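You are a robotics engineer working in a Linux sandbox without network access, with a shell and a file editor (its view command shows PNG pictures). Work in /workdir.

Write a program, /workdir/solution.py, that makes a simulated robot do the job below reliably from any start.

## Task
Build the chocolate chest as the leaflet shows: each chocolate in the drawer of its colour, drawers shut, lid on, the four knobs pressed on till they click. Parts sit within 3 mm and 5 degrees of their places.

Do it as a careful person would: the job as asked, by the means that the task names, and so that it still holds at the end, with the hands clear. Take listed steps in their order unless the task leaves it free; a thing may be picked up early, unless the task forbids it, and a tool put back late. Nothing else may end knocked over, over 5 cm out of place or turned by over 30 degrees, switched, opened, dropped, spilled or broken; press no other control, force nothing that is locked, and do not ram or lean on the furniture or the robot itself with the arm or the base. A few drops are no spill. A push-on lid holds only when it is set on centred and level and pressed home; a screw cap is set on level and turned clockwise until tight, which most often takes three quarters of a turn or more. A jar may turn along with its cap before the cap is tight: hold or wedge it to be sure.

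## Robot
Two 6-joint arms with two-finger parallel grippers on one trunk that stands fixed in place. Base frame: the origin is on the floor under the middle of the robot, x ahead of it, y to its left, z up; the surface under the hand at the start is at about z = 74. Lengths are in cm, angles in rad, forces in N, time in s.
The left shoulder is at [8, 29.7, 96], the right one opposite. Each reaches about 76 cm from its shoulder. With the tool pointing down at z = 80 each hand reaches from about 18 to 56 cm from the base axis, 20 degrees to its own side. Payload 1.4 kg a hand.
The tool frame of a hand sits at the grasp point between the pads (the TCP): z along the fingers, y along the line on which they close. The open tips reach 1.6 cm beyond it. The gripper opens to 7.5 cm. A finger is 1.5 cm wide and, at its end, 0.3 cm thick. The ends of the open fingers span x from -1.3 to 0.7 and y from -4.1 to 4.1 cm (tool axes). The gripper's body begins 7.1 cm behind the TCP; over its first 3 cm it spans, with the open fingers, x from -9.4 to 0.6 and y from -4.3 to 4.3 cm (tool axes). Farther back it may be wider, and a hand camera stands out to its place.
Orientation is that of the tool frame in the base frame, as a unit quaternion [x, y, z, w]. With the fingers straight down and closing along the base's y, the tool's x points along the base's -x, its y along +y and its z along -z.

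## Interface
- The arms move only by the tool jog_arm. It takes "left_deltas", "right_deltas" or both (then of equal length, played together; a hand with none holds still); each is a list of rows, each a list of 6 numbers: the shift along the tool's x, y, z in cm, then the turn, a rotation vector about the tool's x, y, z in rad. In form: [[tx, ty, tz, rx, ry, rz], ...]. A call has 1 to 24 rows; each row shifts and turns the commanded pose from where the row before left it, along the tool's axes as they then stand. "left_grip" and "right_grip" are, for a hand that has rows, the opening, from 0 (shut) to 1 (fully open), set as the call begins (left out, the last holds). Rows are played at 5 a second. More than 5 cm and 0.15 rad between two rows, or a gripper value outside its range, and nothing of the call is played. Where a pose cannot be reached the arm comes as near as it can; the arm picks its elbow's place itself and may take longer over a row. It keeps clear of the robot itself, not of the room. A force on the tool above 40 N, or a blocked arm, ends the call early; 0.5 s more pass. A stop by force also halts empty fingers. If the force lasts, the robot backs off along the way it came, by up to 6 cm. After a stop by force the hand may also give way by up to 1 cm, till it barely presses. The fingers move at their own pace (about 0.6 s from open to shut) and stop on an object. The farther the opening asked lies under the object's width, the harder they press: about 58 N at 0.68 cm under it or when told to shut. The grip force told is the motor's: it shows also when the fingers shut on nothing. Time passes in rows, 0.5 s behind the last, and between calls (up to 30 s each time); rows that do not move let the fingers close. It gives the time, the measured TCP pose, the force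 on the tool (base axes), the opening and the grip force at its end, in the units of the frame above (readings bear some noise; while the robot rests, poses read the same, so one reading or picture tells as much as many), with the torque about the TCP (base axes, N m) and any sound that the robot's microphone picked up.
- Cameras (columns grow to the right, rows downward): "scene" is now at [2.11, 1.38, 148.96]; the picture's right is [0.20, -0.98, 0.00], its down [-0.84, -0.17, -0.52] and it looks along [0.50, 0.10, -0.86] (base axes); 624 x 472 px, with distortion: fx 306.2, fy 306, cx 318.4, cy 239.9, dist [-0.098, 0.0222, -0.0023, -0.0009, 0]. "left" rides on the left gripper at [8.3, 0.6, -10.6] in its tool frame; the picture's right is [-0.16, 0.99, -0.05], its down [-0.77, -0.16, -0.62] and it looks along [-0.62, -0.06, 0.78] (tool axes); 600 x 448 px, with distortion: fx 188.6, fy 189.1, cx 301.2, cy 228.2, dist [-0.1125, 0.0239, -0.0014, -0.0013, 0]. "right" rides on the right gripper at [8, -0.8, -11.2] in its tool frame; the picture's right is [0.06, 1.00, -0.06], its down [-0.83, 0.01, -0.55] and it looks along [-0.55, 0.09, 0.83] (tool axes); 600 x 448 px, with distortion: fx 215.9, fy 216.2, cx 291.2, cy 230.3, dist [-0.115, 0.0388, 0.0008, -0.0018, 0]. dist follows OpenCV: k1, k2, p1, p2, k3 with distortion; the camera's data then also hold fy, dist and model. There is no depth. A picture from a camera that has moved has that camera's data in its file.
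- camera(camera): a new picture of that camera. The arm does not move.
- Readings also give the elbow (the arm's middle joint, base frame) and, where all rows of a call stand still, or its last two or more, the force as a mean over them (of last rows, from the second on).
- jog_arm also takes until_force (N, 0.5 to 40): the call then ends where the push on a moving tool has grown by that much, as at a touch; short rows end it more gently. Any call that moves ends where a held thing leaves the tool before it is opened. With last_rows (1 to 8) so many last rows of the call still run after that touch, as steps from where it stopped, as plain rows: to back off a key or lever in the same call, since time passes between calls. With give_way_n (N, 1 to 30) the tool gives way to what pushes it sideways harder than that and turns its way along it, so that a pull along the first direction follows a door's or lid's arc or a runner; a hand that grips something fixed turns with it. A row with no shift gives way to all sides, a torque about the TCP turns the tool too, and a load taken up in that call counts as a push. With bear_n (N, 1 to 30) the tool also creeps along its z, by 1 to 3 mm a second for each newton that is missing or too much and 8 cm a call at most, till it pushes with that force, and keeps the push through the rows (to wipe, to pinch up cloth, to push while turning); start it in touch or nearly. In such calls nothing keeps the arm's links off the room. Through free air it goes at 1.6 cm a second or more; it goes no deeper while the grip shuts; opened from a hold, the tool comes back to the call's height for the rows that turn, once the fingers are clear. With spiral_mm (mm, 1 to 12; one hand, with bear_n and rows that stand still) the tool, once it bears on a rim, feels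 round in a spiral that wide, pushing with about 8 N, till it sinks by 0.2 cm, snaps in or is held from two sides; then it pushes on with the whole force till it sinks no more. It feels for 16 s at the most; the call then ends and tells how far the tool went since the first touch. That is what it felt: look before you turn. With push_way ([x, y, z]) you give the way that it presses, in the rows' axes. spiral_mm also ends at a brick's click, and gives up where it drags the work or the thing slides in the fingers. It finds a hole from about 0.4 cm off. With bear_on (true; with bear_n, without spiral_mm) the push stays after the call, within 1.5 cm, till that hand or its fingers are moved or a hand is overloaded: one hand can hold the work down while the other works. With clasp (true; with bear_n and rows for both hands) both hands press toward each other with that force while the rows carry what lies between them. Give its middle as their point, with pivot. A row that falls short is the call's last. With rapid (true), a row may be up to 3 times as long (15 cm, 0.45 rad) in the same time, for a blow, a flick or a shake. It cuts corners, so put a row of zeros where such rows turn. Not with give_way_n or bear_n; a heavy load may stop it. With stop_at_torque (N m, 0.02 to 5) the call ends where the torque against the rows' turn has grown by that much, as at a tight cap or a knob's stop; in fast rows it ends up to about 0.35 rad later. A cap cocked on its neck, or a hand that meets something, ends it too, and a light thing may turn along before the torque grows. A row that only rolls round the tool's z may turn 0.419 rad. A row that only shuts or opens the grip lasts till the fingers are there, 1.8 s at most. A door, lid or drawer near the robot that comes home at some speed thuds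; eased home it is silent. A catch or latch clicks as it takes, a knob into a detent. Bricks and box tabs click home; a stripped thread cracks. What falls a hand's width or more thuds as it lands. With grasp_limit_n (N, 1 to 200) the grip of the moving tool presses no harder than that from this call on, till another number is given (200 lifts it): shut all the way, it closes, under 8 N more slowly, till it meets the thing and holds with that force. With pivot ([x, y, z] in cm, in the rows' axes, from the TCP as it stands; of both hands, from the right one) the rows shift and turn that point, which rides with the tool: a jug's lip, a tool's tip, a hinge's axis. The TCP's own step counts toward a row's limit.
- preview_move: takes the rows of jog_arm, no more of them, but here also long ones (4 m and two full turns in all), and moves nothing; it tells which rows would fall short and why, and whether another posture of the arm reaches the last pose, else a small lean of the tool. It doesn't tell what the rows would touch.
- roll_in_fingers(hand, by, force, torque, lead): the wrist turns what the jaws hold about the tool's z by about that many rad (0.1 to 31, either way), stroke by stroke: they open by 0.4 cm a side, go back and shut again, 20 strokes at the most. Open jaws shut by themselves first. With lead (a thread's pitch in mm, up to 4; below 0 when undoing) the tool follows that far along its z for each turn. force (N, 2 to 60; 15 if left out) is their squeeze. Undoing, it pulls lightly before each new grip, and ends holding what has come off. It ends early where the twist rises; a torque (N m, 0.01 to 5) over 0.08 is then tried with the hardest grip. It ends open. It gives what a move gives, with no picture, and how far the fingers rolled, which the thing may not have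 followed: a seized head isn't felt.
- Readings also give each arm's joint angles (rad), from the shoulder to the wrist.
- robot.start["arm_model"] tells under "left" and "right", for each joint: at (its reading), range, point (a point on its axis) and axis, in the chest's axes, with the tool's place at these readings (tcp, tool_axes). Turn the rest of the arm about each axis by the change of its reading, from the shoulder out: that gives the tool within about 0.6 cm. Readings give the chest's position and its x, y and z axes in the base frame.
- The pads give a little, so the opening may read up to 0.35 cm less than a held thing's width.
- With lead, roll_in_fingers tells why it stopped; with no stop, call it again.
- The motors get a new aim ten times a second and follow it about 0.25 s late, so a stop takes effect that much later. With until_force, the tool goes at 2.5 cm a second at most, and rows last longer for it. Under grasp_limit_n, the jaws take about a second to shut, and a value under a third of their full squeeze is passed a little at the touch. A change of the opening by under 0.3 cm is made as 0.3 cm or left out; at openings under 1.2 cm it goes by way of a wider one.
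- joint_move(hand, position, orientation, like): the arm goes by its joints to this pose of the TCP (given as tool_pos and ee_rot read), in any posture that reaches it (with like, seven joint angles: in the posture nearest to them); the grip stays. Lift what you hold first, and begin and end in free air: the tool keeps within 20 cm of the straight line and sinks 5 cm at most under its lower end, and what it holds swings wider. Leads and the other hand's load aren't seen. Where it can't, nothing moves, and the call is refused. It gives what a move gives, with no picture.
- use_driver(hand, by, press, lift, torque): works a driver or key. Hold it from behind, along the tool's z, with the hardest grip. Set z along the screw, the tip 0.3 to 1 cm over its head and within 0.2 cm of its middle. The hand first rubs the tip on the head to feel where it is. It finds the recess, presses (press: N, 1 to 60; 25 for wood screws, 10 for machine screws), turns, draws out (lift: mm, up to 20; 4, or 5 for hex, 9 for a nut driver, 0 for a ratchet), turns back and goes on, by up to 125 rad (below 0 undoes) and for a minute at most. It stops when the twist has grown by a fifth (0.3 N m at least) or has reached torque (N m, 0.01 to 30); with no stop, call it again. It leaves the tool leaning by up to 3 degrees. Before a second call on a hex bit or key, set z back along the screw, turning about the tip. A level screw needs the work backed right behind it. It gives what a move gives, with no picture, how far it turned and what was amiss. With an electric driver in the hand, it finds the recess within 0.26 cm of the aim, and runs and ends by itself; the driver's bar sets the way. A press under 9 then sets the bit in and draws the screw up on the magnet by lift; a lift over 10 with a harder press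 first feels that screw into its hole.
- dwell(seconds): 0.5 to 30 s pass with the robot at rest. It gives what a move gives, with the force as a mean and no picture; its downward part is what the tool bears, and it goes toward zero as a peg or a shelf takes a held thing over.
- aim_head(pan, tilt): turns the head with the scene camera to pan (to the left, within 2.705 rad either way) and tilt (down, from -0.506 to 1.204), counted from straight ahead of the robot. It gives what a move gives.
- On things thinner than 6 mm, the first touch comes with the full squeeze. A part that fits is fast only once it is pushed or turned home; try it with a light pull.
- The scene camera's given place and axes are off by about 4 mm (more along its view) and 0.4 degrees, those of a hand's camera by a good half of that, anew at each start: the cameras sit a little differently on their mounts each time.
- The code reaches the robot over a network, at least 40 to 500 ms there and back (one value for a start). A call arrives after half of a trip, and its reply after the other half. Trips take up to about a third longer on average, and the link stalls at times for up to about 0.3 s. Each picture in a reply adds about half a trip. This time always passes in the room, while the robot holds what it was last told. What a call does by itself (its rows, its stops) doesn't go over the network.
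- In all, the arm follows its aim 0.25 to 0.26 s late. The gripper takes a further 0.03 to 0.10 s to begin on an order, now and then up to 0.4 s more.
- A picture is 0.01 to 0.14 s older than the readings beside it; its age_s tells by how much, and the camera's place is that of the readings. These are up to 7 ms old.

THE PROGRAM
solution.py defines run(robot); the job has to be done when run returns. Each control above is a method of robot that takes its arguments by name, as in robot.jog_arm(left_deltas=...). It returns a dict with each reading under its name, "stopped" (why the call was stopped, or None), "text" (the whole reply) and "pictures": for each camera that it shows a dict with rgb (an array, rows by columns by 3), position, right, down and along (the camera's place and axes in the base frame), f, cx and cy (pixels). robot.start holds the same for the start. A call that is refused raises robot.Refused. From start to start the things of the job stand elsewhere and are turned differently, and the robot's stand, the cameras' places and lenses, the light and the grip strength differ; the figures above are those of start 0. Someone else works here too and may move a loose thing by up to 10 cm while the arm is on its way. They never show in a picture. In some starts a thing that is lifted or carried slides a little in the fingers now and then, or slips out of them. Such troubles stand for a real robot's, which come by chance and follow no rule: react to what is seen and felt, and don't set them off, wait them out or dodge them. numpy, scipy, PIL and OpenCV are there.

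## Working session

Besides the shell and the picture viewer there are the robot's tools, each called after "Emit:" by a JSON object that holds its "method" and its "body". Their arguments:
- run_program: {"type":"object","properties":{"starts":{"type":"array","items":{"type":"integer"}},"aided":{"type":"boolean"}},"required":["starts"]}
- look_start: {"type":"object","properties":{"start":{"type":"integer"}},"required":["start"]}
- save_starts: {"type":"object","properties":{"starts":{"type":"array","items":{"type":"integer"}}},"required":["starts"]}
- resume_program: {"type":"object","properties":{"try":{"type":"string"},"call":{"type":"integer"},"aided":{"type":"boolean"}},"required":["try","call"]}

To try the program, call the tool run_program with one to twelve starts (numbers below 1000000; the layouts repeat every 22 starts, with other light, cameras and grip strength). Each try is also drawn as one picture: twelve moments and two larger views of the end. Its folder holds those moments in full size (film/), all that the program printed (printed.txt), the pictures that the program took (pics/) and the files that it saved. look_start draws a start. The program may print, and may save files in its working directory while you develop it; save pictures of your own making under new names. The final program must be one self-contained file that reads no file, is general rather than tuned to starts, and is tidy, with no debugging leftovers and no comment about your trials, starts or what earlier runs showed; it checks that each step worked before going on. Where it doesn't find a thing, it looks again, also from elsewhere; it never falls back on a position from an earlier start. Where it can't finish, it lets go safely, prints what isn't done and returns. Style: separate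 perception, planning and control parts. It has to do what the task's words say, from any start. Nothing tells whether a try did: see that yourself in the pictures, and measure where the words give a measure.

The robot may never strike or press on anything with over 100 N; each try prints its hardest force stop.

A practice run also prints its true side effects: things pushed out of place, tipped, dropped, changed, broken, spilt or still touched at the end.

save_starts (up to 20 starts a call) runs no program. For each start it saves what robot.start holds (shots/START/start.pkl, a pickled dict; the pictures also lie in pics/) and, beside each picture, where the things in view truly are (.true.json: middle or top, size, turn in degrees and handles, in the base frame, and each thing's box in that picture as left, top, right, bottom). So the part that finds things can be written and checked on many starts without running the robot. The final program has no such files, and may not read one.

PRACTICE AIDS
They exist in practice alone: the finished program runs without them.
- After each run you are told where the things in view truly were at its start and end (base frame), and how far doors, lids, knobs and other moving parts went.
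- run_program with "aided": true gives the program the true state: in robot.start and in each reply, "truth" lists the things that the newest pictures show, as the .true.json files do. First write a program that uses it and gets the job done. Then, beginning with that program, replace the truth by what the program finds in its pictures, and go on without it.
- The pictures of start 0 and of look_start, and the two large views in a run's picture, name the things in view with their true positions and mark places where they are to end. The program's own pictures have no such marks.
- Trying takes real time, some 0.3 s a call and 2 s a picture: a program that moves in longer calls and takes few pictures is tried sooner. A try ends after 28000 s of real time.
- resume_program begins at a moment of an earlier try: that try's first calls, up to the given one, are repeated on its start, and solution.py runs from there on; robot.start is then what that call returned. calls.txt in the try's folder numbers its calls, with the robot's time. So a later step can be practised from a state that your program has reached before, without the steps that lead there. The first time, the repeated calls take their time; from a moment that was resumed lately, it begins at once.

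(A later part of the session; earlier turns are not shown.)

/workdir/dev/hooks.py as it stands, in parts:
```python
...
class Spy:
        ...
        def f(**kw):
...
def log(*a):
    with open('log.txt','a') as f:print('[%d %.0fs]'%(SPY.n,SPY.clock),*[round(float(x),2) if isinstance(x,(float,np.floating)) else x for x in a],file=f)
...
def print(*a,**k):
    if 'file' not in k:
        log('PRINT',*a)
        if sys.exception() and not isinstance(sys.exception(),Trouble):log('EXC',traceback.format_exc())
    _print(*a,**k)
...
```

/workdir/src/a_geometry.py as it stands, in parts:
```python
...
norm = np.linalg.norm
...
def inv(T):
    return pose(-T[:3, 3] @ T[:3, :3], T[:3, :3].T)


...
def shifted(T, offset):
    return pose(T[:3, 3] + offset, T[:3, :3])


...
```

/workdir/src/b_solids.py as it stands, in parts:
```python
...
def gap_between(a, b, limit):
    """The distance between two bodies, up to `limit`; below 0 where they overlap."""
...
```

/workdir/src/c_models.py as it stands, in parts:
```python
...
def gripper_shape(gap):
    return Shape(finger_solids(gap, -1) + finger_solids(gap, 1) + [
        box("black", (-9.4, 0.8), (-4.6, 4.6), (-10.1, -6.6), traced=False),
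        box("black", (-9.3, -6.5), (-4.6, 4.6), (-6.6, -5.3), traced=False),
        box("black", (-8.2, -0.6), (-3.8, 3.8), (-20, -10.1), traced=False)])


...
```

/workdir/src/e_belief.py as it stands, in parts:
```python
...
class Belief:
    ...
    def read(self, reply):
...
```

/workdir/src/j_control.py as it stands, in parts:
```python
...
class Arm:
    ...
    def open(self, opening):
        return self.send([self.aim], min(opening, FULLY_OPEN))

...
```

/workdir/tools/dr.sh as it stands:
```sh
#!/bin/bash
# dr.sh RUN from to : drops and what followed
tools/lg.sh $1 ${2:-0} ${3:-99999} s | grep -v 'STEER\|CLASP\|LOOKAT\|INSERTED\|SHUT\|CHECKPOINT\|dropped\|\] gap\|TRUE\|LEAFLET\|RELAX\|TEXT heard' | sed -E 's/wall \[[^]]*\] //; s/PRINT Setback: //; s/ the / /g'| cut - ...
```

Emit:
{"method": "run_program", "body": {"starts": [45,51,54,47,29], "aided": true}}

```text
start 45: the program ran to its end; ended at 1409 s after 1056 calls; force stops 0; side effects: none; picture: runs/052_start45/film.png
truly, at the start (base frame, cm): chest carcass middle [51.9, 7.7, 78.0], turned -99.0 degrees; gold divider middle [56.3, 41.4, 75.8], turned 0.0 degrees; white shelf insert middle [46.3, 45.7, 75.3], turned -102.0 degrees; gold bow lid middle [41.7, -34.3, 75.0], turned -91.0 degrees; red paper drawer middle [56.3, 30.4, 75.1], turned -107.0 degrees; green paper drawer middle [40.0, 16.8, 75.1], turned 77.0 degrees; green foil chocolate middle [52.2, -10.9, 74.5], turned -101.0 degrees; blue paper drawer middle [63.1, 20.0, 75.1], turned 89.0 degrees; blue foil chocolate middle [65.4, -0.5, 74.5], turned -19.0 degrees; purple paper drawer middle [45.6, 28.5, 75.1], turned -121.0 degrees; purple foil chocolate middle [30.1, -11.8, 74.5], turned 102.0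 degrees; gold drawer knob middle [36.7, -6.8, 74.3], turned 35.0 degrees; gold drawer knob middle [50.5, -4.8, 74.3], turned -171.0 degrees; gold drawer knob middle [60.7, -1.8, 74.3], turned 68.0 degrees; gold drawer knob middle [43.6, -6.6, 74.3], turned 152.0 degrees
truly, at the end (base frame, cm): chest carcass middle [44.8, 2.0, 78.0], turned -125.0 degrees; gold divider middle [45.0, 1.9, 76.0], turned -126.0 degrees; white shelf insert middle [45.0, 1.8, 79.8], turned -125.0 degrees; gold bow lid middle [45.1, 1.9, 83.5], turned -125.0 degrees; red paper drawer middle [46.6, 4.8, 75.9], turned -126.0 degrees; green paper drawer middle [42.8, -0.5, 75.9], turned -125.0 degrees; blue paper drawer middle [46.5, 4.7, 79.9], turned -125.0 degrees; purple paper drawer middle [42.7, -0.6, 79.9], turned -125.0 degrees; gold drawer knob middle [39.2, 1.8, 79.9], turned -123.0 degrees; gold drawer knob middle [39.3, 1.9, 75.9], turned -125.0 degrees; gold drawer knob middle [43.1, 7.2, 79.9], turned 55.0 degrees; gold drawer knob middle [43.1, 7.3, 75.9], turned -125.0 degrees
DONE
cpu 97 calls 1056

start 51: the program ran to its end; ended at 1542 s after 1143 calls; force stops 0; side effects: none; picture: runs/052_start51/film.png
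truly, at the start (base frame, cm): chest carcass middle [52.0, 2.1, 77.9], turned -84.0 degrees; gold divider middle [55.8, 44.7, 75.8], turned 6.0 degrees; white shelf insert middle [39.9, 48.0, 75.3], turned -94.0 degrees; gold bow lid middle [52.5, -20.0, 75.0], turned 136.0 degrees; green paper drawer middle [46.7, 20.3, 75.1], turned -91.0 degrees; green foil chocolate middle [64.5, -17.7, 74.5], turned 70.0 degrees; purple paper drawer middle [50.3, 31.9, 75.1], turned -61.0 degrees; purple foil chocolate middle [67.0, 25.5, 74.5], turned -118.0 degrees; red paper drawer middle [37.2, 26.2, 75.1], turned -71.0 degrees; red foil chocolate middle [55.3, 27.6, 74.5], turned -19.0 degrees; blue paper drawer middle [57.6, 19.6, 75.1], turned -61.0 degrees; blue foil chocolate middle [72.0, -5.8, 74.5], turned -136.0 degrees; gold drawer knob middle [42.7, 0.0, 74.3], turned -146.0 degrees; gold drawer knob middle [63.2, 6.2, 74.3], turned 38.0 degrees; gold drawer knob middle [60.4, 10.6, 74.3], turned -90.0 degrees; gold drawer knob middle [45.9, 11.7, 74.3], turned -17.0 degrees
truly, at the end (base frame, cm): chest carcass middle [41.2, -2.1, 77.9], turned -131.0 degrees; gold divider middle [41.4, -2.3, 76.0], turned -131.0 degrees; white shelf insert middle [41.3, -2.3, 79.6], turned -131.0 degrees; gold bow lid middle [41.4, -2.4, 83.2], turned 49.0 degrees; green paper drawer middle [43.2, 0.4, 75.9], turned -132.0 degrees; purple paper drawer middle [39.0, -4.3, 75.9], turned -131.0 degrees; red paper drawer middle [43.0, 0.5, 79.7], turned -131.0 degrees; blue paper drawer middle [38.9, -4.4, 79.7], turned -131.0 degrees; gold drawer knob middle [35.9, -1.7, 75.9], turned -131.0 degrees; gold drawer knob middle [35.9, -1.8, 79.7], turned 49.0 degrees; gold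 drawer knob middle [40.1, 3.2, 75.9], turned 48.0 degrees; gold drawer knob middle [40.0, 3.1, 79.7], turned -131.0 degrees
Setback: there is no way to grasp the blue chocolate.
Setback: there is no way to grasp the blue chocolate.
Setback: the red chocolate does not go in.
DONE
cpu 126 calls 1143

start 54: the program ran to its end; ended at 2510 s after 1491 calls; force stops 0; side effects: none; picture: runs/052_start54/film.png
truly, at the start (base frame, cm): chest carcass middle [57.0, 9.8, 78.2], turned 129.0 degrees; gold divider middle [52.1, 54.7, 75.9], turned 5.0 degrees; white shelf insert middle [42.2, 55.9, 75.5], turned 37.0 degrees; gold bow lid middle [51.9, -12.9, 75.2], turned -80.0 degrees; blue paper drawer middle [57.8, 35.1, 75.2], turned 62.0 degrees; blue foil chocolate middle [31.6, -3.9, 74.7], turned -35.0 degrees; green paper drawer middle [37.8, 41.3, 75.2], turned 115.0 degrees; green foil chocolate middle [70.2, -1.1, 74.7], turned -95.0 degrees; purple paper drawer middle [62.8, 26.6, 75.2], turned -92.0 degrees; purple foil chocolate middle [45.4, 6.5, 74.7], turned 160.0 degrees; red paper drawer middle [49.5, 25.0, 75.2], turned -90.0 degrees; red foil chocolate middle [60.0, -8.8, 74.7], turned 101.0 degrees; gold drawer knob middle [32.1, -7.8, 74.5], turned 1.0 degrees; gold drawer knob middle [34.8, 28.6, 74.5], turned -85.0 degrees; gold drawer knob middle [33.2, 23.1, 74.5], turned 38.0 degrees; gold drawer knob middle [60.3, -25.1, 74.5], turned -59.0 degrees
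truly, at the end (base frame, cm): chest carcass middle [42.8, 0.7, 78.2], turned -116.0 degrees; gold divider middle [42.9, 0.6, 76.2], turned -116.0 degrees; white shelf insert middle [43.0, 0.5, 79.9], turned -116.0 degrees; gold bow lid middle [43.1, 0.5, 83.7], turned -116.0 degrees; blue paper drawer middle [44.1, 3.7, 76.1], turned -116.0 degrees; green paper drawer middle [41.2, -2.1, 76.1], turned -116.0 degrees; purple paper drawer middle [44.0, 3.6, 80.0], turned -115.0 degrees; red paper drawer middle [41.2, -2.2, 80.0], turned -115.0 degrees; gold drawer knob middle [37.4, -0.4, 80.0], turned 65.0 degrees; gold drawer knob middle [37.5, -0.3, 76.1], turned -116.0 degrees; gold drawer knob middle [40.3, 5.5, 76.1], turned -116.0 degrees; gold drawer knob middle [40.2, 5.4, 80.0], turned -115.0 degrees
Setback: the knob does not go in.
Setback: the knob does not go in.
DONE
cpu 175 calls 1491

start 47: the program ran to its end; ended at 1518 s after 999 calls; force stops 0; side effects: none; picture: runs/052_start47/film.png
truly, at the start (base frame, cm): chest carcass middle [50.8, 16.4, 79.0], turned 40.0 degrees; gold divider middle [49.7, 61.0, 77.0], turned 8.0 degrees; white shelf insert middle [29.3, 27.0, 76.6], turned -50.0 degrees; gold bow lid middle [53.6, -7.1, 76.3], turned -115.0 degrees; red paper drawer middle [49.4, 52.4, 76.4], turned -38.0 degrees; red foil chocolate middle [59.1, 5.9, 75.9], turned -25.0 degrees; purple paper drawer middle [40.0, 31.7, 76.4], turned -89.0 degrees; purple foil chocolate middle [61.5, 25.9, 75.9], turned 95.0 degrees; green paper drawer middle [39.1, 44.9, 76.4], turned -108.0 degrees; green foil chocolate middle [46.0, 26.9, 75.9], turned 113.0 degrees; blue paper drawer middle [61.4, 34.2, 76.4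], turned -98.0 degrees; blue foil chocolate middle [32.9, -3.8, 75.9], turned -66.0 degrees; gold drawer knob middle [43.3, 3.3, 75.7], turned -47.0 degrees; gold drawer knob middle [39.8, 16.1, 75.7], turned 122.0 degrees; gold drawer knob middle [61.9, 39.9, 75.7], turned -26.0 degrees; gold drawer knob middle [50.0, 34.3, 75.7], turned -1.0 degrees
truly, at the end (base frame, cm): chest carcass middle [41.2, -1.7, 79.0], turned -131.0 degrees; gold divider middle [41.3, -1.8, 77.2], turned -131.0 degrees; white shelf insert middle [41.5, -1.8, 80.6], turned -131.0 degrees; gold bow lid middle [41.4, -1.8, 83.9], turned -130.0 degrees; red paper drawer middle [43.1, 0.6, 77.1], turned -131.0 degrees; red foil chocolate middle [43.2, 0.5, 76.9], turned -92.0 degrees; purple paper drawer middle [39.3, -3.8, 77.1], turned -131.0 degrees; purple foil chocolate middle [39.4, -3.8, 76.9], turned 69.0 degrees; green paper drawer middle [43.1, 0.7, 80.6], turned -131.0 degrees; blue paper drawer middle [39.3, -3.8, 80.6], turned -131.0 degrees; gold drawer knob middle [36.4, -1.3, 77.1], turned 49.0 degrees; gold drawer knob middle [40.2, 3.1, 77.1], turned 49.0 degrees; gold drawer knob middle [40.3, 3.1, 80.6], turned 49.0 degrees; gold drawer knob middle [36.4, -1.3, 80.6], turned 49.0 degrees
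Setback: the divider has slipped out.
Setback: the green drawer has slipped out.
Setback: the green drawer has shifted in the hand.
DONE
cpu 101 calls 999

start 29: the program ran to its end; ended at 1578 s after 1123 calls; force stops 0; side effects: none; picture: runs/052_start29/film.png
truly, at the start (base frame, cm): chest carcass middle [52.0, 2.1, 77.9], turned -84.0 degrees; gold divider middle [55.8, 44.7, 75.8], turned 6.0 degrees; white shelf insert middle [39.9, 48.0, 75.3], turned -94.0 degrees; gold bow lid middle [52.5, -20.0, 75.0], turned 136.0 degrees; green paper drawer middle [46.7, 20.3, 75.1], turned -91.0 degrees; green foil chocolate middle [64.5, -17.7, 74.5], turned 70.0 degrees; purple paper drawer middle [50.3, 31.9, 75.1], turned -61.0 degrees; purple foil chocolate middle [67.0, 25.5, 74.5], turned -118.0 degrees; red paper drawer middle [37.2, 26.2, 75.1], turned -71.0 degrees; red foil chocolate middle [55.3, 27.6, 74.5], turned -19.0 degrees; blue paper drawer middle [57.6, 19.6, 75.1], turned -61.0 degrees; blue foil chocolate middle [72.0, -5.8, 74.5], turned -136.0 degrees; gold drawer knob middle [42.7, 0.0, 74.3], turned -146.0 degrees; gold drawer knob middle [63.2, 6.2, 74.3], turned 38.0 degrees; gold drawer knob middle [60.4, 10.6, 74.3], turned -90.0 degrees; gold drawer knob middle [45.9, 11.7, 74.3], turned -17.0 degrees
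truly, at the end (base frame, cm): chest carcass middle [43.2, -3.7, 77.9], turned -132.0 degrees; gold divider middle [43.4, -3.9, 76.0], turned -132.0 degrees; white shelf insert middle [43.4, -3.9, 79.6], turned -132.0 degrees; gold bow lid middle [43.4, -3.8, 83.2], turned 49.0 degrees; green paper drawer middle [45.1, -1.3, 75.9], turned -131.0 degrees; green foil chocolate middle [45.4, -1.5, 75.7], turned -15.0 degrees; purple paper drawer middle [41.0, -6.0, 75.9], turned -131.0 degrees; purple foil chocolate middle [41.4, -6.2, 75.7], turned -149.0 degrees; red paper drawer middle [45.2, -1.2, 79.7], turned -131.0 degrees; blue paper drawer middle [41.1, -5.9, 79.7], turned -132.0 degrees; gold drawer knob middle [42.1, 1.4, 75.9], turned -131.0 degrees; gold drawer knob middle [42.1, 1.5, 79.7], turned 48.0 degrees; gold drawer knob middle [38.0, -3.2, 79.7], turned 48.0 degrees; gold drawer knob middle [37.9, -3.3, 75.9], turned -131.0 degrees
Setback: the purple chocolate is not where it was.
Setback: the knob does not go in.
DONE
cpu 107 calls 1123
```

```bash
cd /workdir; cp -r src /tmp/src_052; python3 /tmp/cs.py 052|cut -c5-; cat tools/sum.py | head -30; python3 tools/sum.py 052; grep -n "does not go in" runs/052_*/log.txt | cut -c1-100; python3 tools/dr.py 052_start51 | cut -c1-900
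```

```text
51 l u1 x0 p43 h79 l0 c-0.33 bdddc does not go in.
54 l u0 x0 p-1 h-89 l6 c-0.31  [-0.8 0.5 1. ] 0
54 r u1 x0 p20 h85 l1 c-0.19 cc [ 0.8 -2.7 1.6] 0
47 r u1 x1 p10 h81 l0 c-0.15 d [-1.1 0.3 1.2] 0
29 r u0 x1 p9 h79 l7 c-0.05  [-0.4 1.2 0.7] 0
29 l u1 x1 p-1 h90 l6 c-0.03  [-2.3 -0.8 1.5] 0
45 r u1 x1 p20 h86 l1 c-0.00  [ 1.3 -0.4 0.3] 0
51 l u1 x0 p-0 h-90 l1 c0.01  [ 0.6 -9. 1.5] 0
51 l u1 x1 p-1 h94 l1 c0.02  [ 1.2 -0.3 1.5] 0
45 r u0 x1 p10 h80 l6 c0.09  [-2. -0.2 -0.1] 0
47 l u1 x0 p-2 h-91 l6 c0.09  [-0.9 -2. 1.2] 0
47 r u0 x1 p0 h89 l6 c0.09  [-0.6 -1.9 0.5] 0
47 l u0 x0 p-0 h-84 l6 c0.11  [-0.9 -2. 0.5] 0
54 r u0 x1 p10 h81 l5 c0.12  [-0.2 -0.4 0.9] 0
51 r u0 x1 p12 h80 l6 c0.16  [ 1.6 -0.3 0.7] 0
45 l u1 x0 p-1 h-91 l0 c0.17  [ 0.3 -1.4 0.3] 0
45 l u0 x0 p8 h-80 l6 c0.19  [ 0.3 -0.8 -0.1] 0
54 r u1 x1 p32 h80 l1 c0.19  [-0.8 -0.2 1.6] 0
29 l u0 x0 p10 h-80 l6 c0.21  [-0.4 1. 0.7] 0
51 l u0 x0 p11 h-80 l6 c0.35  [-1.7 1.4 0.7] 0
29 l u1 x0 p20 h80 l6 c0.37  [-1.1 0.3 1.5] 0
# sum.py RUN : one block per start
import glob,sys,re
import numpy as np
for d in sorted(glob.glob('/workdir/runs/%s_*'%sys.argv[1]),key=lambda d:int(d.split('start')[1])):
    try:L=open(d+'/log.txt').read().split('\n')
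    except:continue
    ev=[];T={}
    for l in L:
        m=re.match(r'\[(\d+) (\d+)s\] (\S+) ?(.*)',l)
        if not m:continue
        n,t,k,r=m.groups()
        if k in('PRINT','STOP','REFUSED','EXC') or k=='TEXT' and 'snap' not in r:ev.append('%s:%s'%(n,r.replace('Setback: ','').replace('the ','')[:70]))
        if k=='LEAFLET':ev.append(re.sub(r"[\[\]()',]",'',r))
        if k=='TRUE':T.setdefault(n,[]).append((np.linalg.norm([float(x) for x in re.search(r'\[(.*)\]',r)[1].split()]),r))
    last=T[list(T)[-1]] if T else []
    print(d.split('start')[1],'|',' ; '.join(ev),'| n=%d worst'%len(last),re.sub(' +',' ',max(last)[1]) if last else '')
29 | gprb 0.78 pgrb 0.38 ; 258:purple chocolate is not where it was. ; 813:knob does not go in. ; 1120:DONE | n=13 worst purple chocolate [-0.7 1.9 0.7] 0
45 | rgbp 0.83 grbp 0.41 ; 1053:DONE | n=14 worst knob [ 1.2 -0.8 0.7] 90
47 | rpgb 0.48 prgb 0.27 ; 159:stopped in row 8 (left hand): held thing left tool; commanded pose is  ; 160:divider has slipped out. ; 550:stopped in row 6 (left hand): held thing left tool; commanded pose is  ; 551:green drawer has slipped out. ; 583:green drawer has shifted in hand. ; 997:DONE | n=15 worst green chocolate [-1.6 -1.3 1.2] 0
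51 | gprb 0.82 gpbr 0.39 ; 589:there is no way to grasp blue chocolate. ; 606:there is no way to grasp blue chocolate. ; 775:red chocolate does not go in. ; 1140:DONE | n=14 worst red chocolate [-0.6 -2.7 1.5] 0
54 | bgpr 0.43 bgrp 0.24 ; 1000:stopped in row 2 (left hand): arm was blocked (arm near other arm); co ; 1037:stopped in row 3 (left hand): arm was blocked (arm near other arm); co ; 1095:stopped in row 3 (left hand): arm was blocked (arm near other arm); co ; 1136:knob does not go in. ; 1205:stopped in row 2 (left hand): arm was blocked (arm near other arm); co ; 1293:knob does not go in. ; 1356:stopped in row 2 (left hand): arm was blocked (arm near other arm); co ; 1388:stopped in row 3 (left hand): arm was blocked (arm near other arm); co ; 1429:stopped in row 7 (left hand): arm was blocked; commanded pose is now m ; 1488:DONE | n=12 worst knob [ 1.5 -0.3 1. ] 90
runs/052_start29/log.txt:668:[813 1128s] PRINT Setback: the knob does not go in.
runs/052_start51/log.txt:646:[775 1023s] PRINT Setback: the red chocolate does not go in.
runs/052_start54/log.txt:915:[1136 1930s] PRINT Setback: the knob does not go in.
runs/052_start54/log.txt:1064:[1293 2182s] PRINT Setback: the knob does not go in.
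```

```bash
cd /workdir; cat tools/lg.sh; tools/lg.sh 052_start54 985 1040 | grep -v " glide " | cut -c1-200 | head -50; grep -n "^1000 \|^1037 " runs/052_start54/calls.txt
```

```text
#!/bin/bash
# lg.sh RUN from to [g]
if [ -d /workdir/runs/$1 ]; then f=/workdir/runs/$1/log.txt; else f=$(ls -d /workdir/runs/$1* | head -1)/log.txt; fi
awk -v a=$2 -v b=$3 '{n=substr($1,2)+0} n>=a&&n<=b' $f | if [ "$4" = g ]; then cat; elif [ "$4" = s ]; then grep -v ' glide \| look '; else grep -v ' glide '; fi | sed -E 's/ [0-9]+s\]/]/; s/-0\.( |\])/0\1/g; s/([0-9])\.( |\])/\1\2/g; s/  */ /g; s/\[ /[/g; s/ \]/]/g; s/chocolate/choc/g' | cut -c1-200
[985] look r [0.1 0.2 -0.1 0 0 0] 1 | carcass 1 0.95 0.92 0.59 [0 -0.1 0 0 0 0]
[988] look l [-0.2 -0.2 -0.4 0.1 0 -0.1] 3 | knob 1 1.00 1.00 0.98 [-0.1 0 -0.1 -0.1 0.3 0] | purple drawer 1 0.73 0.84 0.43 [0 -0.1 0.1 -0.3 0 -0.1] | carcass 1 0.82 0.84 0.75 [0 0.5 0 0 0 -0.1]
[991] look l [-0.2 0 0 0 0 -0.1] 3 | knob 1 1.00 1.00 0.98 [-0.1 0 0 -0.2 0.3 0] | purple drawer 1 0.79 0.84 0.45 [0 0 0 -0.1 0 0] | carcass 1 0.79 0.86 0.75 [0 0.1 0 0 0 0]
[991] STEER knob [0 0.85] True [0.2 0.8 -0.1] [0 0.8 -0.1] F [1 0 0]
[993] look l [-0.1 0 -0.2 0 0 0] 3 | knob 1 1.00 1.00 0.98 [-0.1 0 0 -0.1 0.3 0] | purple drawer 1 0.67 0.81 0.44 [0 -0.1 0 -0.1 0 0] | carcass 1 0.85 0.84 0.74 [0 0.1 0 0 0 0]
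[993] STEER knob [0 -0.1] True [0.1 -2.4 -1.9] [0 -2.4 -1.9] F [-1 1 1]
[994] CLASP 4.0 True 0 [-1.3 -1.6 -0.1 0.2 -0.3 0] [1.2 -0.1 0.5 0 0.2 -0.1]
[995] CLASP 7.0 True 0 [-1.8 -0.7 0.3 0.2 -0.4 -0.2] [3.2 -1.2 1.1 0.3 0.5 0.3]
[996] CLASP 10.0 True 0 [-2.7 -0.7 0.4 0.2 -0.6 -0.1] [5 -1.1 1 0.5 0.8 0.6]
[997] CLASP 14.0 True 0 [-4 -1.4 0.5 0.2 -0.9 0] [6.7 -1.3 1.5 0.8 1.1 0.7]
[998] CLASP 18.0 True 0 [-5.3 -2.5 0.6 0.4 -1.1 0.2] [8.5 -1.5 1.9 0.9 1.3 0.5]
[999] CLASP 23.0 True 0 [-6.6 -1.7 0.9 0.3 -1.4 0.2] [10.3 -1.9 2.3 1 1.6 0.4]
[1000] STOP stopped in row 2 (left hand): the arm was blocked (arm near the other arm); the commanded pose is now the measured one
[1002] CLASP 29.0 False 0 [0.4 -1.4 -2.2 0.3 0.4 0.6] [0 3.4 4.6 0.2 -1.6 -0.3]
[1003] CLASP 0.0 True 0 [-0.8 -0.2 -1.9 0.2 0.1 0.4] [-2 1.1 2 -0.1 -0.8 -0.1]
[1005] look l [-0.1 0.1 -0.1 0 -0.2 0] 3 | knob 1 1.00 1.00 0.98 [0 0 0 -0.1 0.1 0] | purple drawer 1 0.68 0.86 0.51 [0 0 0 -0.1 0 0] | carcass 1 0.79 0.84 0.75 [0.1 0.1 0 0 0 0.1]
[1007] look l [0.1 0 -0.1 0 -0.1 0.1] 3 | knob 1 1.00 1.00 0.98 [0 -0.1 0 -0.2 0.1 0] | purple drawer 1 0.51 0.89 0.72 [0 0 0 -0.1 0 0] | carcass 1 0.80 0.86 0.77 [0.1 0 0 0 0 0]
[1008] look r [0.4 0.3 -0.3 0 0.1 0] 1 | carcass 1 0.97 0.95 0.58 [0.9 -0.1 0 0 0 1.2]
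[1010] look r [0.1 0.1 0.1 -0.1 0.1 0] 1 | carcass 1 0.93 0.93 0.60 [0.2 -0.1 0 0 0 0]
[1014] look l [-0.8 -0.2 -0.2 0.1 -0.1 -0.2] 3 | knob 1 1.00 1.00 0.98 [0 0 0 -0.1 0.1 0] | purple drawer 1 0.64 0.82 0.49 [0 0 0 0 0 0] | carcass 1 0.78 0.82 0.77 [-0.5 0.1 0 0 0 -0.1]
[1018] look l [-0.4 -0.2 -0.2 0.1 -0.1 0] 3 | knob 1 1.00 1.00 0.98 [0 0 0 -0.1 0.2 0] | purple drawer 1 0.67 0.85 0.47 [0 0 0 0 0 0] | carcass 1 0.80 0.87 0.75 [-0.2 -0.1 0 0 0 0]
[1023] look l [-0.5 0 -0.1 0 0 -0.1] 3 | knob 1 1.00 1.00 0.98 [0 0 0 0 0.1 0] | purple drawer 1 0.77 0.85 0.51 [0 0 0 -0.1 0 0] | carcass 1 0.82 0.86 0.76 [-0.1 0.1 0 0 0 0]
[1028] look l [-0.2 0 0 0 0 0] 3 | knob 1 1.00 1.00 0.98 [0 0 0 0 0.1 0] | purple drawer 1 0.71 0.87 0.51 [0 0 0 0 0 0] | carcass 1 0.80 0.87 0.77 [0 0 0 0 0 0]
[1028] STEER knob [0 0.85] True [0.2 1.3 1.1] [0.4 1.3 1.1] F [0 1 0]
[1030] look l [-0.2 -0.1 -0.1 0 0 0] 3 | knob 1 1.00 1.00 0.98 [0 0 0 0 0.2 0] | purple drawer 1 0.59 0.86 0.48 [0 0 0 0 0 0] | carcass 1 0.80 0.84 0.75 [0 0 0 0 0 0]
[1030] STEER knob [0 -0.1] True [-0.1 -2.5 -2.2] [-0.1 -2.5 -2.1] F [-1 1 0]
[1031] CLASP 4.0 True 0 [-1.1 -0.1 0.1 0 -0.1 0] [3.7 -0.3 2.2 0.3 0.3 -0.1]
[1032] CLASP 7.0 True 0 [-1.9 -1.1 0.3 0.1 -0.3 -0.1] [5.6 -1.4 2 0.7 0.6 0.2]
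[1033] CLASP 10.0 True 0 [-2.6 -0.6 0.4 0.1 -0.5 -0.1] [7.2 -1.6 2.4 0.8 0.9 0.1]
[1034] CLASP 14.0 True 0 [-3.8 -0.8 0.6 0.1 -0.8 0] [8.4 -2 2.9 0.8 1 -0.1]
[1035] CLASP 18.0 True 0 [-4.8 -0.5 0.9 0.1 -1 0.3] [10.5 -2 3.3 1 1.3 -0.1]
[1036] CLASP 23.0 True 0 [-6.3 -0.6 1.1 0.1 -1.3 0.3] [12.6 -2.2 3.7 1.1 1.6 -0.3]
[1037] STOP stopped in row 3 (left hand): the arm was blocked (arm near the other arm); the commanded pose is now the measured one
[1039] CLASP 29.0 False 0 [1.9 0.7 -2 0.1 0.7 1] [1.1 1.9 6.1 0.3 -1.7 -0.9]
[1040] CLASP 0.0 True 0 [-0.5 -1 -1.6 0.1 0.2 0.3] [0.3 -1.2 2.7 0.5 -0.6 -0.1]
1000:1000 1714.8 s jog_arm
1037:1037 1771.9 s jog_arm
```

```bash
cd /workdir; tools/lg.sh 052_start51 575 640 | grep -v " glide " | cut -c1-180 | head -40
```

```text
[576] look l [-0.1 0.3 0 -0.1 0.1 -0.1] 6 | red drawer 1 0.69 0.98 1.00 [-0.5 0.3 1.3 0.6 -0.4 0.2] | carcass 1 0.82 0.72 0.69 [0 0 0 0 0 0]
[576] INSERTED red drawer [-0.5 -20.2 1.3 0.6 -0.4 0.2]
[588] look l [-0.4 0.3 0 -0.1 0.1 -0.1] 6 | red drawer 1 0.86 0.99 0.98 [-0.3 1.4 0 0 0 0.1] | carcass 1 0.76 0.82 0.76 [0 -0.1 0 0 0 -0.1]
[588] SHUT red drawer [-0.3 1.4 0.1 0 0 0.1]
[588] TRUE red drawer [0.2 0.5 1.4] 90
[589] CHECKPOINT 7
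[589] PRINT Setback: there is no way to grasp the blue choc.
[593] SURVEY missing ['blue choc'] wall [0.1 -1 0 55.82] off []
[594] SURVEY missing ['blue choc'] wall [0.1 -1 0 55.82] off []
[594] LOOKAT [72 -6 75]
[598] look r [-0.4 -0.5 -0.5 0.1 -0.1 0] 2
[598] FIND blue choc True 1.61 [72.1 -5.6 0] 0 up [0 0 1] 001:2.24 010:2.0 00-1:1.9 1s true (0.3, -136.0, 0)
[598] LOOKAT [72 -6 75]
[601] look r [0.4 0.1 0 0 0 0.1] 5 | blue choc 1 1.00 1.00 1.00 [0.4 0.2 0 0 0 1.4]
[601] FIND blue choc True 1.9 [72.1 -5.6 0] 1 up [0 0 1] 001:2.21 00-1:1.94 010:1.94 1s true (0.3, -136.0, 0)
[604] look r [0.2 0.6 0.4 -0.1 0 0] 1 | blue choc 1 0.98 0.98 1.00 [0.3 0.1 0 0 0 -0.1]
[606] PRINT Setback: there is no way to grasp the blue choc.
[610] SURVEY missing ['blue choc'] wall [0.1 -1 0 55.82] off []
[611] SURVEY missing ['blue choc'] wall [0.1 -1 0 55.82] off []
[611] LOOKAT [70 -4 75]
[615] look r [-0.1 -0.3 -0.3 0.1 -0.1 0] 3
[615] FIND blue choc True 1.78 [70.1 -4.4 0] 0 up [0 0 1] 001:2.21 00-1:1.97 010:1.95 1s true (0.3, -135.0, 0)
[615] LOOKAT [70 -4 75]
[618] look r [0.3 -0.2 -0.2 0 0 0.1] 5 | blue choc 1 1.00 1.00 1.00 [0.6 0.3 0 0 0 1.2]
[618] FIND blue choc True 1.88 [70.1 -4.4 0] 1 up [0 0 1] 001:2.2 00-1:2.03 010:1.96 1s true (0.4, -135.0, 0)
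[618] PICK blue choc right round [-0.15 -0.04 1.67] 52 0 at [70.1 -4.4 0] 1 up [0 0 1]
[621] look r [-0.6 0.3 0.1 0 0 -0.1] 3 | blue choc 1 1.00 1.00 1.00 [0 0.1 0 0 0 -0.7]
[621] FIND blue choc True 1.88 [70.1 -4.4 0] 0 up [0 0 1] 001:2.26 00-1:2.03 010:1.97 1s true (0.4, -135.0, 0)
[623] look r [0 -0.1 -0.3 0.1 0 0.1] 3 | blue choc 1 0.96 0.99 1.00 [0 0.1 0 0 0 -1.2]
[623] FIND blue choc True 1.76 [70.1 -4.3 0] 0 up [0 0 1] 001:2.09 010:1.87 00-1:1.81 1s true (0.4, -135.0, 0)
[625] gap 2.66 of 2.73 3.6
[627] look r [0.4 0 0 0 0 0] 2 | blue choc 1 0.84 0.99 0.99 [0.4 0 0.1 -0.4 0.3 0]
[627] SETDOWN blue choc [42 20] 30 [0 0 1]
[632] look r [0 -0.2 -0.1 0 0.1 -0.1] 6 | blue choc 1 0.94 1.00 0.99 [0.3 0.1 -0.1 -0.1 0.5 0]
[640] SURVEY missing ['blue choc'] wall [0.1 -1 0 55.82] off []
[640] LOOKAT [42 20 75]
```

```bash
cd /workdir; grep -E "STEER knob|PICK knob|TEXT|INSERTED knob|PRINT|TRUE knob|CLASP (4|0).0" runs/052_start54/log.txt | sed -E 's/ [0-9]+s\]/]/; s/  */ /g' | grep -v CLASP | cut -c1-110 | head -70
```

```text
[754] PICK knob left round [0. 0. 1.65] -40 0 at [34.3 28.9 0. ] -3 up [0. 0. 1.]
[790] STEER knob [0. 0.85] True [0.6 0.8 0.3] [0.4 0.8 0.2] F [0. 0. 0.]
[792] STEER knob [ 0. -0.1] True [ 0.8 -2.1 -0.8] [ 0.6 -2.1 -0.6] F [-2. 2. -0.]
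[795] TEXT heard: snap
[799] INSERTED knob [ 0. -0.3 1.1 0.6 0.2 15. ]
[799] TRUE knob [-1.5 -0.6 0.3] 90
[803] PICK knob left round [0. 0. 1.65] -40 0 at [32.7 23.4 0. ] 1 up [0. 0. 1.]
[841] STEER knob [0. 0.85] True [ 0.1 -0.5 -0.2] [-0.3 -0.5 -0.3] F [-0. 1. -1.]
[843] STEER knob [ 0. -0.1] True [-0. -1.8 -1.6] [-0.1 -1.8 -1.5] F [-1. 1. 2.]
[846] TEXT heard: snap
[850] INSERTED knob [ 0. -0.4 1.1 0.7 -0.3 30. ]
[850] TRUE knob [-0.1 0.5 0.3] 90
[855] PICK knob right round [0. 0. 1.65] 35 0 at [31.6 -7.5 0. ] -2 up [0. 0. 1.]
[885] PICK knob left round [0. 0. 1.65] -40 0 at [26. 24.1 0. ] 30 up [-0. -0. 1.]
[920] STEER knob [0. 0.85] True [-0.8 1. -0.2] [-1. 1. -0.1] F [ 0. 1. -0.]
[924] STEER knob [ 0. -0.1] True [ 1.3 -1.6 -1.3] [ 1.2 -1.6 -1.4] F [-1. 1. 1.]
[927] TEXT heard: snap
[931] INSERTED knob [ 1. -0.6 0.7 0.3 0.1 90. ]
[931] TRUE knob [ 0.7 -0.2 0.9] 90
[936] PICK knob right round [0. 0. 1.65] 45 0 at [ 59.7 -24.7 0. ] 0 up [0. 0. 1.]
[963] PICK knob left round [0. 0. 1.65] -40 0 at [26. 24.3 0. ] 59 up [-0. 0. 1.]
[991] STEER knob [0. 0.85] True [ 0.2 0.8 -0.1] [-0. 0.8 -0.1] F [ 1. -0. 0.]
[993] STEER knob [ 0. -0.1] True [ 0.1 -2.4 -1.9] [ 0. -2.4 -1.9] F [-1. 1. 1.]
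[1028] STEER knob [0. 0.85] True [0.2 1.3 1.1] [0.4 1.3 1.1] F [0. 1. 0.]
[1030] STEER knob [ 0. -0.1] True [-0.1 -2.5 -2.2] [-0.1 -2.5 -2.1] F [-1. 1. 0.]
[1065] STEER knob [0. 0.85] False [-0.5 -0.5 -3.2] [-0.7 -0.5 -2.7] F [-1. -0. 1.]
[1086] STEER knob [0. 0.85] True [0.5 0.9 0.3] [0.4 0.9 0.6] F [-0. -0. -0.]
[1088] STEER knob [ 0. -0.1] True [ 0.3 -2.8 -2.1] [ 0.1 -2.8 -1.8] F [-1. 2. 1.]
[1123] STEER knob [0. 0.85] True [ 0.5 -0.2 -0. ] [ 0.3 -0.2 0.2] F [0. 0. 0.]
[1125] STEER knob [ 0. -0.1] True [-0.2 -3.2 -1.6] [-0.2 -3.2 -1.4] F [-2. 1. -0.]
[1136] PRINT Setback: the knob does not go in.
[1160] PICK knob left round [0. 0. 1.65] -40 0 at [28.3 16.1 0. ] 0 up [0. 0. 1.]
[1196] STEER knob [0. 0.85] True [ 0.3 0.3 -0. ] [0.1 0.3 0.1] F [-0. 0. -0.]
[1198] STEER knob [ 0. -0.1] True [-1.9 -3.8 -2.4] [-1.9 -3.8 -2.2] F [-2. 2. 1.]
[1227] STEER knob [0. 0.85] True [ 0.1 -1.2 -0.1] [-0.3 -1.2 0.2] F [-0. 0. -0.]
[1231] STEER knob [ 0. -0.1] False [-0.1 -3.7 -2.9] [-0.1 -3.7 -2.6] F [-1. 1. 0.]
[1253] STEER knob [0. 0.85] True [ 0.4 -0.5 -0.7] [ 0. -0.5 -0.7] F [1. 0. 0.]
[1257] STEER knob [ 0. -0.1] False [ 0. -4. -2.6] [-0.1 -4. -2.3] F [-1. 1. -0.]
[1271] STEER knob [0. 0.85] True [-0.2 -0.5 -0.2] [-0.3 -0.5 -0. ] F [-0. -0. -0.]
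[1275] STEER knob [ 0. -0.1] False [ 0.2 -4.1 -3. ] [ 0.2 -4.1 -2.6] F [-1. 1. 1.]
[1288] STEER knob [0. 0.85] True [0.1 1.2 0. ] [-0.1 1.2 0.1] F [ 0. 0. -0.]
[1292] STEER knob [ 0. -0.1] False [-0.6 -4.3 -4. ] [-0.5 -4.3 -3.9] F [-1. 0. 0.]
[1293] PRINT Setback: the knob does not go in.
[1318] PICK knob left round [0. 0. 1.65] -40 0 at [28.2 16.1 0. ] 0 up [0. 0. 1.]
[1347] STEER knob [0. 0.85] True [ 0.2 -0.3 -0.2] [ 0.3 -0.3 -0. ] F [1. 1. 0.]
[1349] STEER knob [ 0. -0.1] True [ 0. -3.3 -1. ] [-0.2 -3.3 -0.8] F [-2. 1. 0.]
[1379] STEER knob [0. 0.85] True [-0. -0.9 0.3] [ 0.2 -0.9 0.7] F [ 0. -0. -0.]
[1381] STEER knob [ 0. -0.1] True [ 0. -2.8 -2.1] [-0.2 -2.8 -1.9] F [-0. 0. -0.]
[1403] STEER knob [0. 0.85] True [ 0.3 -1.2 -0.2] [ 0.5 -1.2 -0.2] F [-0. -1. -0.]
[1407] STEER knob [ 0. -0.1] False [-0.4 -2.9 -3.4] [-0.4 -2.9 -3.4] F [-1. 1. -0.]
[1420] STEER knob [0. 0.85] True [ 0.2 -1.4 -0.3] [ 0.2 -1.4 -0.3] F [ 0. -0. 0.]
[1422] STEER knob [ 0. -0.1] True [-1.9 -3.1 -1.4] [-1.9 -3.1 -1.3] F [-0. 0. 1.]
[1460] STEER knob [0. 0.85] True [ 0.5 0.2 -0.1] [0.9 0.2 0.1] F [-0. 1. 1.]
[1462] STEER knob [ 0. -0.1] True [ 0.7 -2.6 -1.2] [ 0.7 -2.6 -1. ] F [-1. 1. 1.]
[1464] TEXT heard: snap | stops so far: 7
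[1468] INSERTED knob [-0.2 -0.7 0.5 0.4 -0.3 60. ]
[1468] TRUE knob [ 1.2 -0.6 1. ] 90
[1488] TRUE knob [-0.2 0.5 0.3] 90
[1488] TRUE knob [0.2 0.2 0.3] 90
[1488] TRUE knob [ 1.2 -0. 1. ] 90
[1488] TRUE knob [ 1.5 -0.3 1. ] 90
[1488] PRINT DONE
```

```bash
cd /workdir; python3 tools/ov.py 052_start54 3 330 3 991 993 1005 && echo ok
```

```text
ok
```

View /tmp/ov.png

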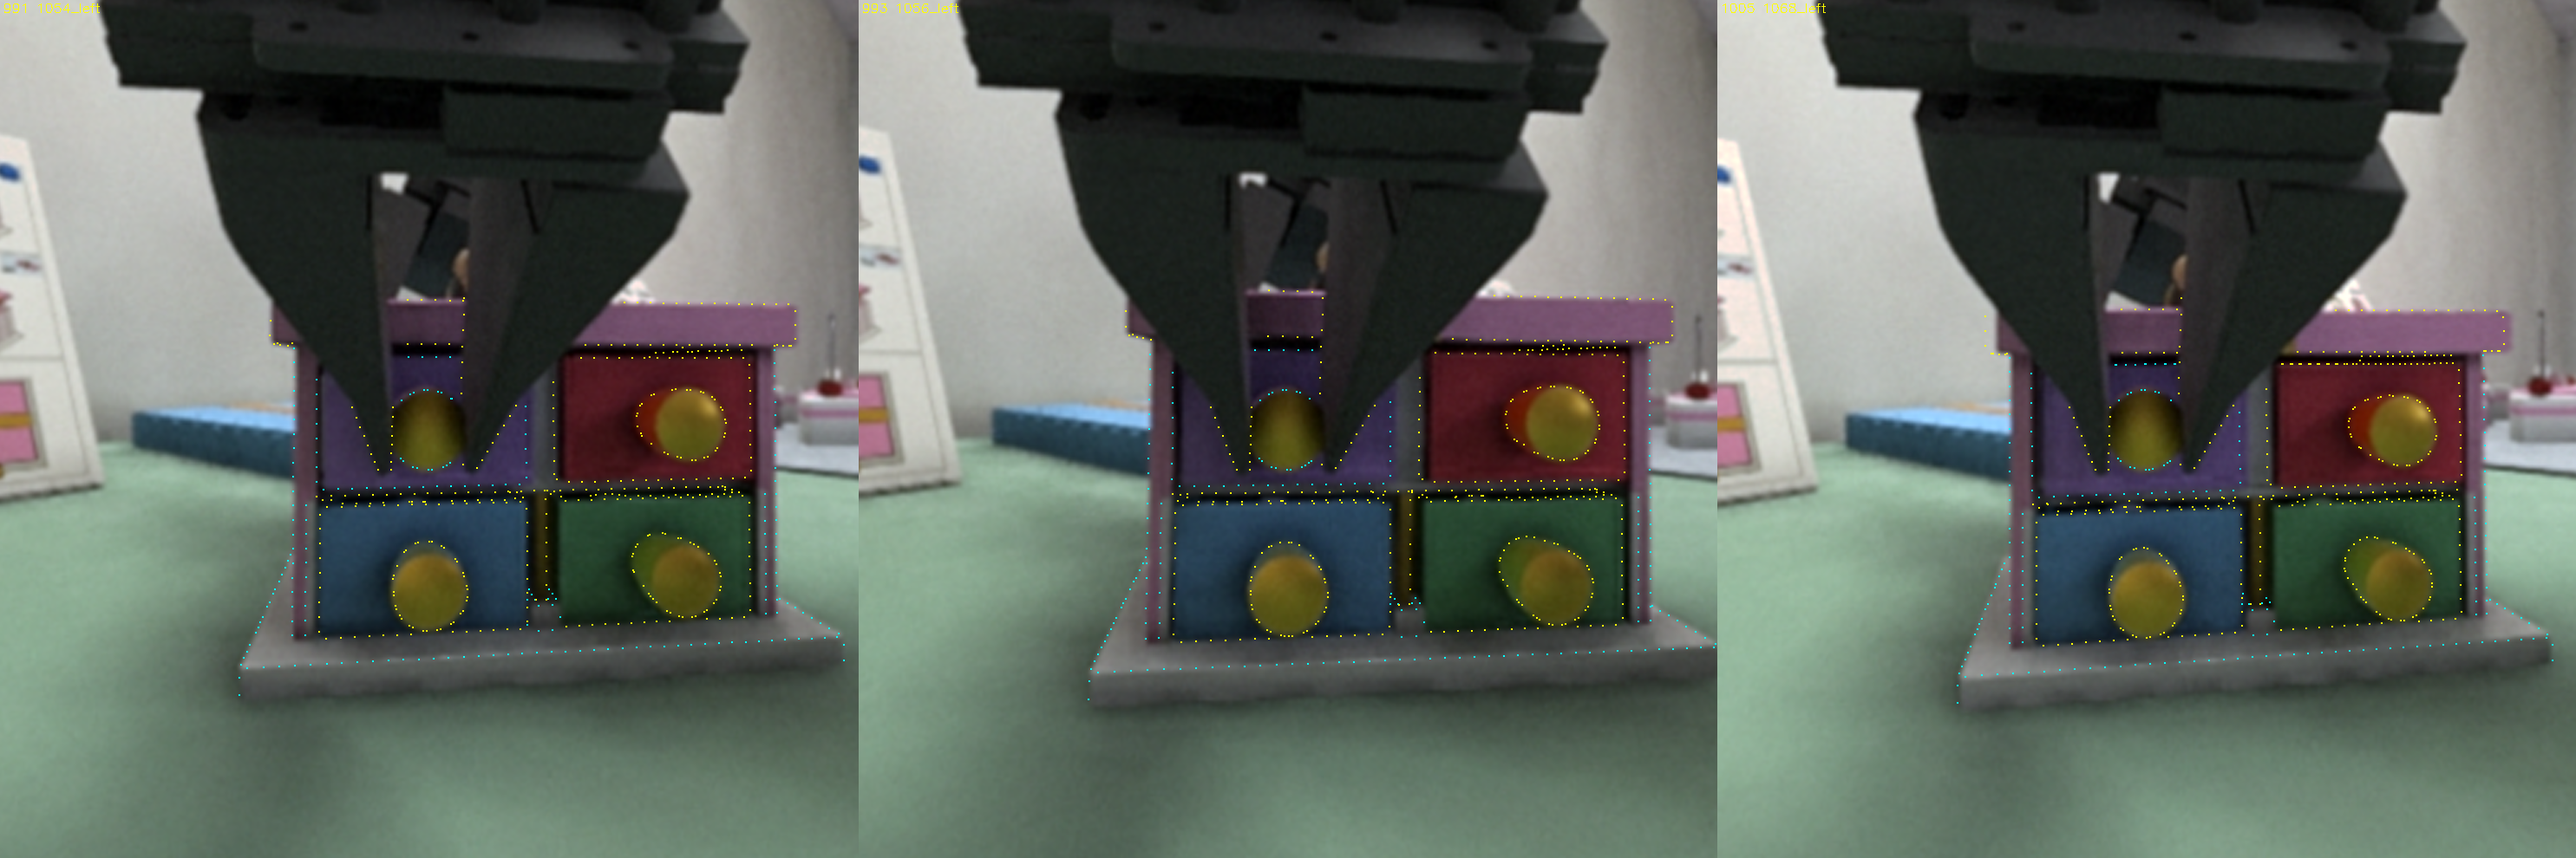

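```bash
cd /workdir; cat tools/ov.py; cat > /tmp/kn.py <<'EOF'
import glob,re,sys
import numpy as np
# per knob attempt: bay order, error at first stage, error at second stage, outcome
R=[]
for d in sorted(sum([glob.glob('/workdir/runs/%s_*'%a) for a in sys.argv[1:]],[])):
    try:L=open(d+'/log.txt').read().split('\n')
    except:continue
    n=0;cur=None
    for l in L:
        m=re.match(r'\[(\d+) \d+s\] STEER knob \[([^]]*)\] (\w+) \[([^]]*)\]',l)
        if m:
            e=np.array(m[4].split(),float)
            if '0.85' in m[2]:cur=dict(run=d.split('/')[-1].replace('start',''),n=n,call=int(m[1]),e0=e,e1=None,ok=False);R.append(cur)
            elif cur:cur['e1']=e
        elif 'TEXT' in l and 'snap' in l and cur:cur['ok']=True
        elif 'INSERTED knob' in l:n+=1;cur=None
R=[r for r in R if r['e1'] is not None]
for n in range(4):
    for ok in (True,False):
        S=[r for r in R if r['n']==n and r['ok']==ok]
        if S:print(n,ok,len(S),*[f(np.array([r[k] for r in S]),axis=0).round(1) for k in('e0','e1') for f in(np.mean,np.std)],*([] if ok else sorted({r['run'] for r in S})))
EOF
python3 /tmp/kn.py 03 03? 04? 05?
```

```text
# ov.py RUN zoom size cols calls...   -> /tmp/ov.png
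exec(open('/workdir/dev/lib2.py').read())
run=sorted(glob.glob('/workdir/runs/%s*'%sys.argv[1]),key=len)[0];zoom=float(sys.argv[2]);size=int(sys.argv[3]);cols=int(sys.argv[4])
ims=[]
js={f:json.load(open(f)) for f in sorted(glob.glob(run+'/pics/*.json'))}
for c in sys.argv[5:]:
    raw=c.endswith('r');c=int(c.rstrip('r'))
    d=pickle.load(open(run+'/ov/%03d.pkl'%c,'rb'));cam,gain,told,mat,gap,items=d[:6]
    cands=[f for f in js if cam in os.path.basename(f) and norm(np.array(js[f]['position'])-told[:3,3])<0.05]
    if len(d)>6:f=min(cands,key=lambda f:abs(int(cv2.imread(f[:-4]+'png').sum(dtype='i8'))-d[6]))
    else:f=min(cands,key=lambda f:abs(int(os.path.basename(f)[:3])-c*1.2))
    shot=dict(js[f]);shot['rgb']=cv2.imread(f[:-4]+'png')[...,::-1];shot.setdefault('f',shot.get('fx'))
    L=Lens(shot);L.gain=gain;img=L.develop(shot['rgb'])
    v=cv2.resize(np.clip(img[...,::-1],0,255).astype('u1'),None,fx=zoom,fy=zoom,interpolation=cv2.INTER_CUBIC)
    placed=[(gripper_shape(round(max(gap,0)*50)/50) if isinstance(k,str) else shape_of(*k),T,s) for k,T,s,*_ in items]
    cen=L.centre;best=1e9
    if placed:
        st=Stage(L,placed,mat)
        for i,(k,T,s,good,fitted,foc) in enumerate(items):
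            o=st.outline(i,5/zoom+1)
            if foc and placed[i][0].radius<best:best=placed[i][0].radius;cen=L.project(apply(T,placed[i][0].middle))
            col=(255,255,0) if good else (0,0,255) if fitted else (0,255,255)
            if not raw:
              for u in o.pixels:
                u=np.round((u+.5)*zoom-.5).astype(int);v[u[1]:u[1]+1+(zoom>2),u[0]:u[0]+1+(zoom>2)]=col
    if size:
        x0,y0=(np.clip(cen-size/2,0,np.array(L.size)-size)*zoom).astype(int);v=v[y0:y0+int(size*zoom),x0:x0+int(size*zoom)]
    v=np.ascontiguousarray(v[::-1,::-1] if cam!='scene' else v);cv2.putText(v,'%d %s'%(c,os.path.basename(f)[:-5]),(3,14),0,0.5,(0,255,255),1);ims.append(v)
grid(ims,cols,'/tmp/ov.png')
0 True 23 [-0.1 -0.1  0. ] [0.6 1.  0.3] [ 0.1 -2.  -1.1] [0.5 0.8 0.5]
0 False 29 [ 0.  -0.1 -0. ] [0.3 0.9 0.3] [ 0.  -4.5 -3.2] [0.6 2.3 2.1] 038_6 040_1 041_16 052_29 052_45 052_51
1 True 20 [-0.   0.  -0.2] [0.2 0.7 0.2] [ 0.3 -2.3 -1.3] [0.4 0.6 0.4]
1 False 11 [-0.2  0.5  0.3] [0.3 1.2 0.5] [ 0.3 -5.9 -4.9] [0.5 1.1 2.4] 039_5 040_1 046_47 046_49 052_29
2 True 19 [-0.1  0.3  0. ] [0.3 1.  0.4] [ 0.1 -1.9 -0.8] [0.5 1.3 0.5]
2 False 6 [ 0.2 -0.1 -0.4] [0.1 0.5 0.1] [-0.2 -5.2 -4.7] [0.4 0.8 2.8] 039_5 046_46 046_50 052_29
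3 True 18 [ 0.   0.2 -0. ] [0.2 0.7 0.2] [ 0.2 -2.2 -0.9] [0.4 0.8 0.4]
3 False 22 [ 0.2 -0.2  0.1] [0.2 0.8 0.4] [-0.2 -3.6 -2.4] [0.7 1.8 1.1] 038_0 043_15 052_54
```

```bash
cd /workdir; cat > /tmp/kn2.py <<'EOF'
exec(open('/workdir/dev/lib2.py').read())
import io,contextlib
with contextlib.redirect_stdout(io.StringIO()):exec(open('/tmp/kn.py').read())
G={}
for r in R:
    a,b=r['run'].split('_',1);f='/workdir/runs/%s_start%s/ov/%03d.pkl'%(a,b,r['call'])
    if not os.path.exists(f):continue
    o=pickle.load(open(f,'rb'));it={}
    for k,T,s,*x in o[5]:it.setdefault(k,[]).append((T,s,x))
    Lh,Rh,(C,s,_)=it['left'][0][0],it['right'][0][0],it['carcass',None][0]
    K=min(it['knob',None],key=lambda k:norm(k[0][:3,3]-Lh[:3,3]))[0]
    Lh2=shifted(Lh,C[:3,1]*.85)
    g=gap_between((gripper_shape(1.7),Lh2,1),(gripper_shape(3.6),Rh,1),9.)
    kl=inv(Lh)@K
    G.setdefault(r['run'],[]).append('%d%s g%.1f y%.0f'%(r['n'],'+' if r['ok'] else '-',g,-r['e1'][1]))
for k,v in G.items():print(k,' | '.join(v[:12]))
EOF
python3 /tmp/kn2.py 038 039 04? 05?
```

```text
Traceback (most recent call last):
  File "/tmp/kn2.py", line 10, in <module>
    Lh,Rh,(C,s,_)=it['left'][0][0],it['right'][0][0],it['carcass',None][0]
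                                   ~~^^^^^^^^^
KeyError: 'right'
```

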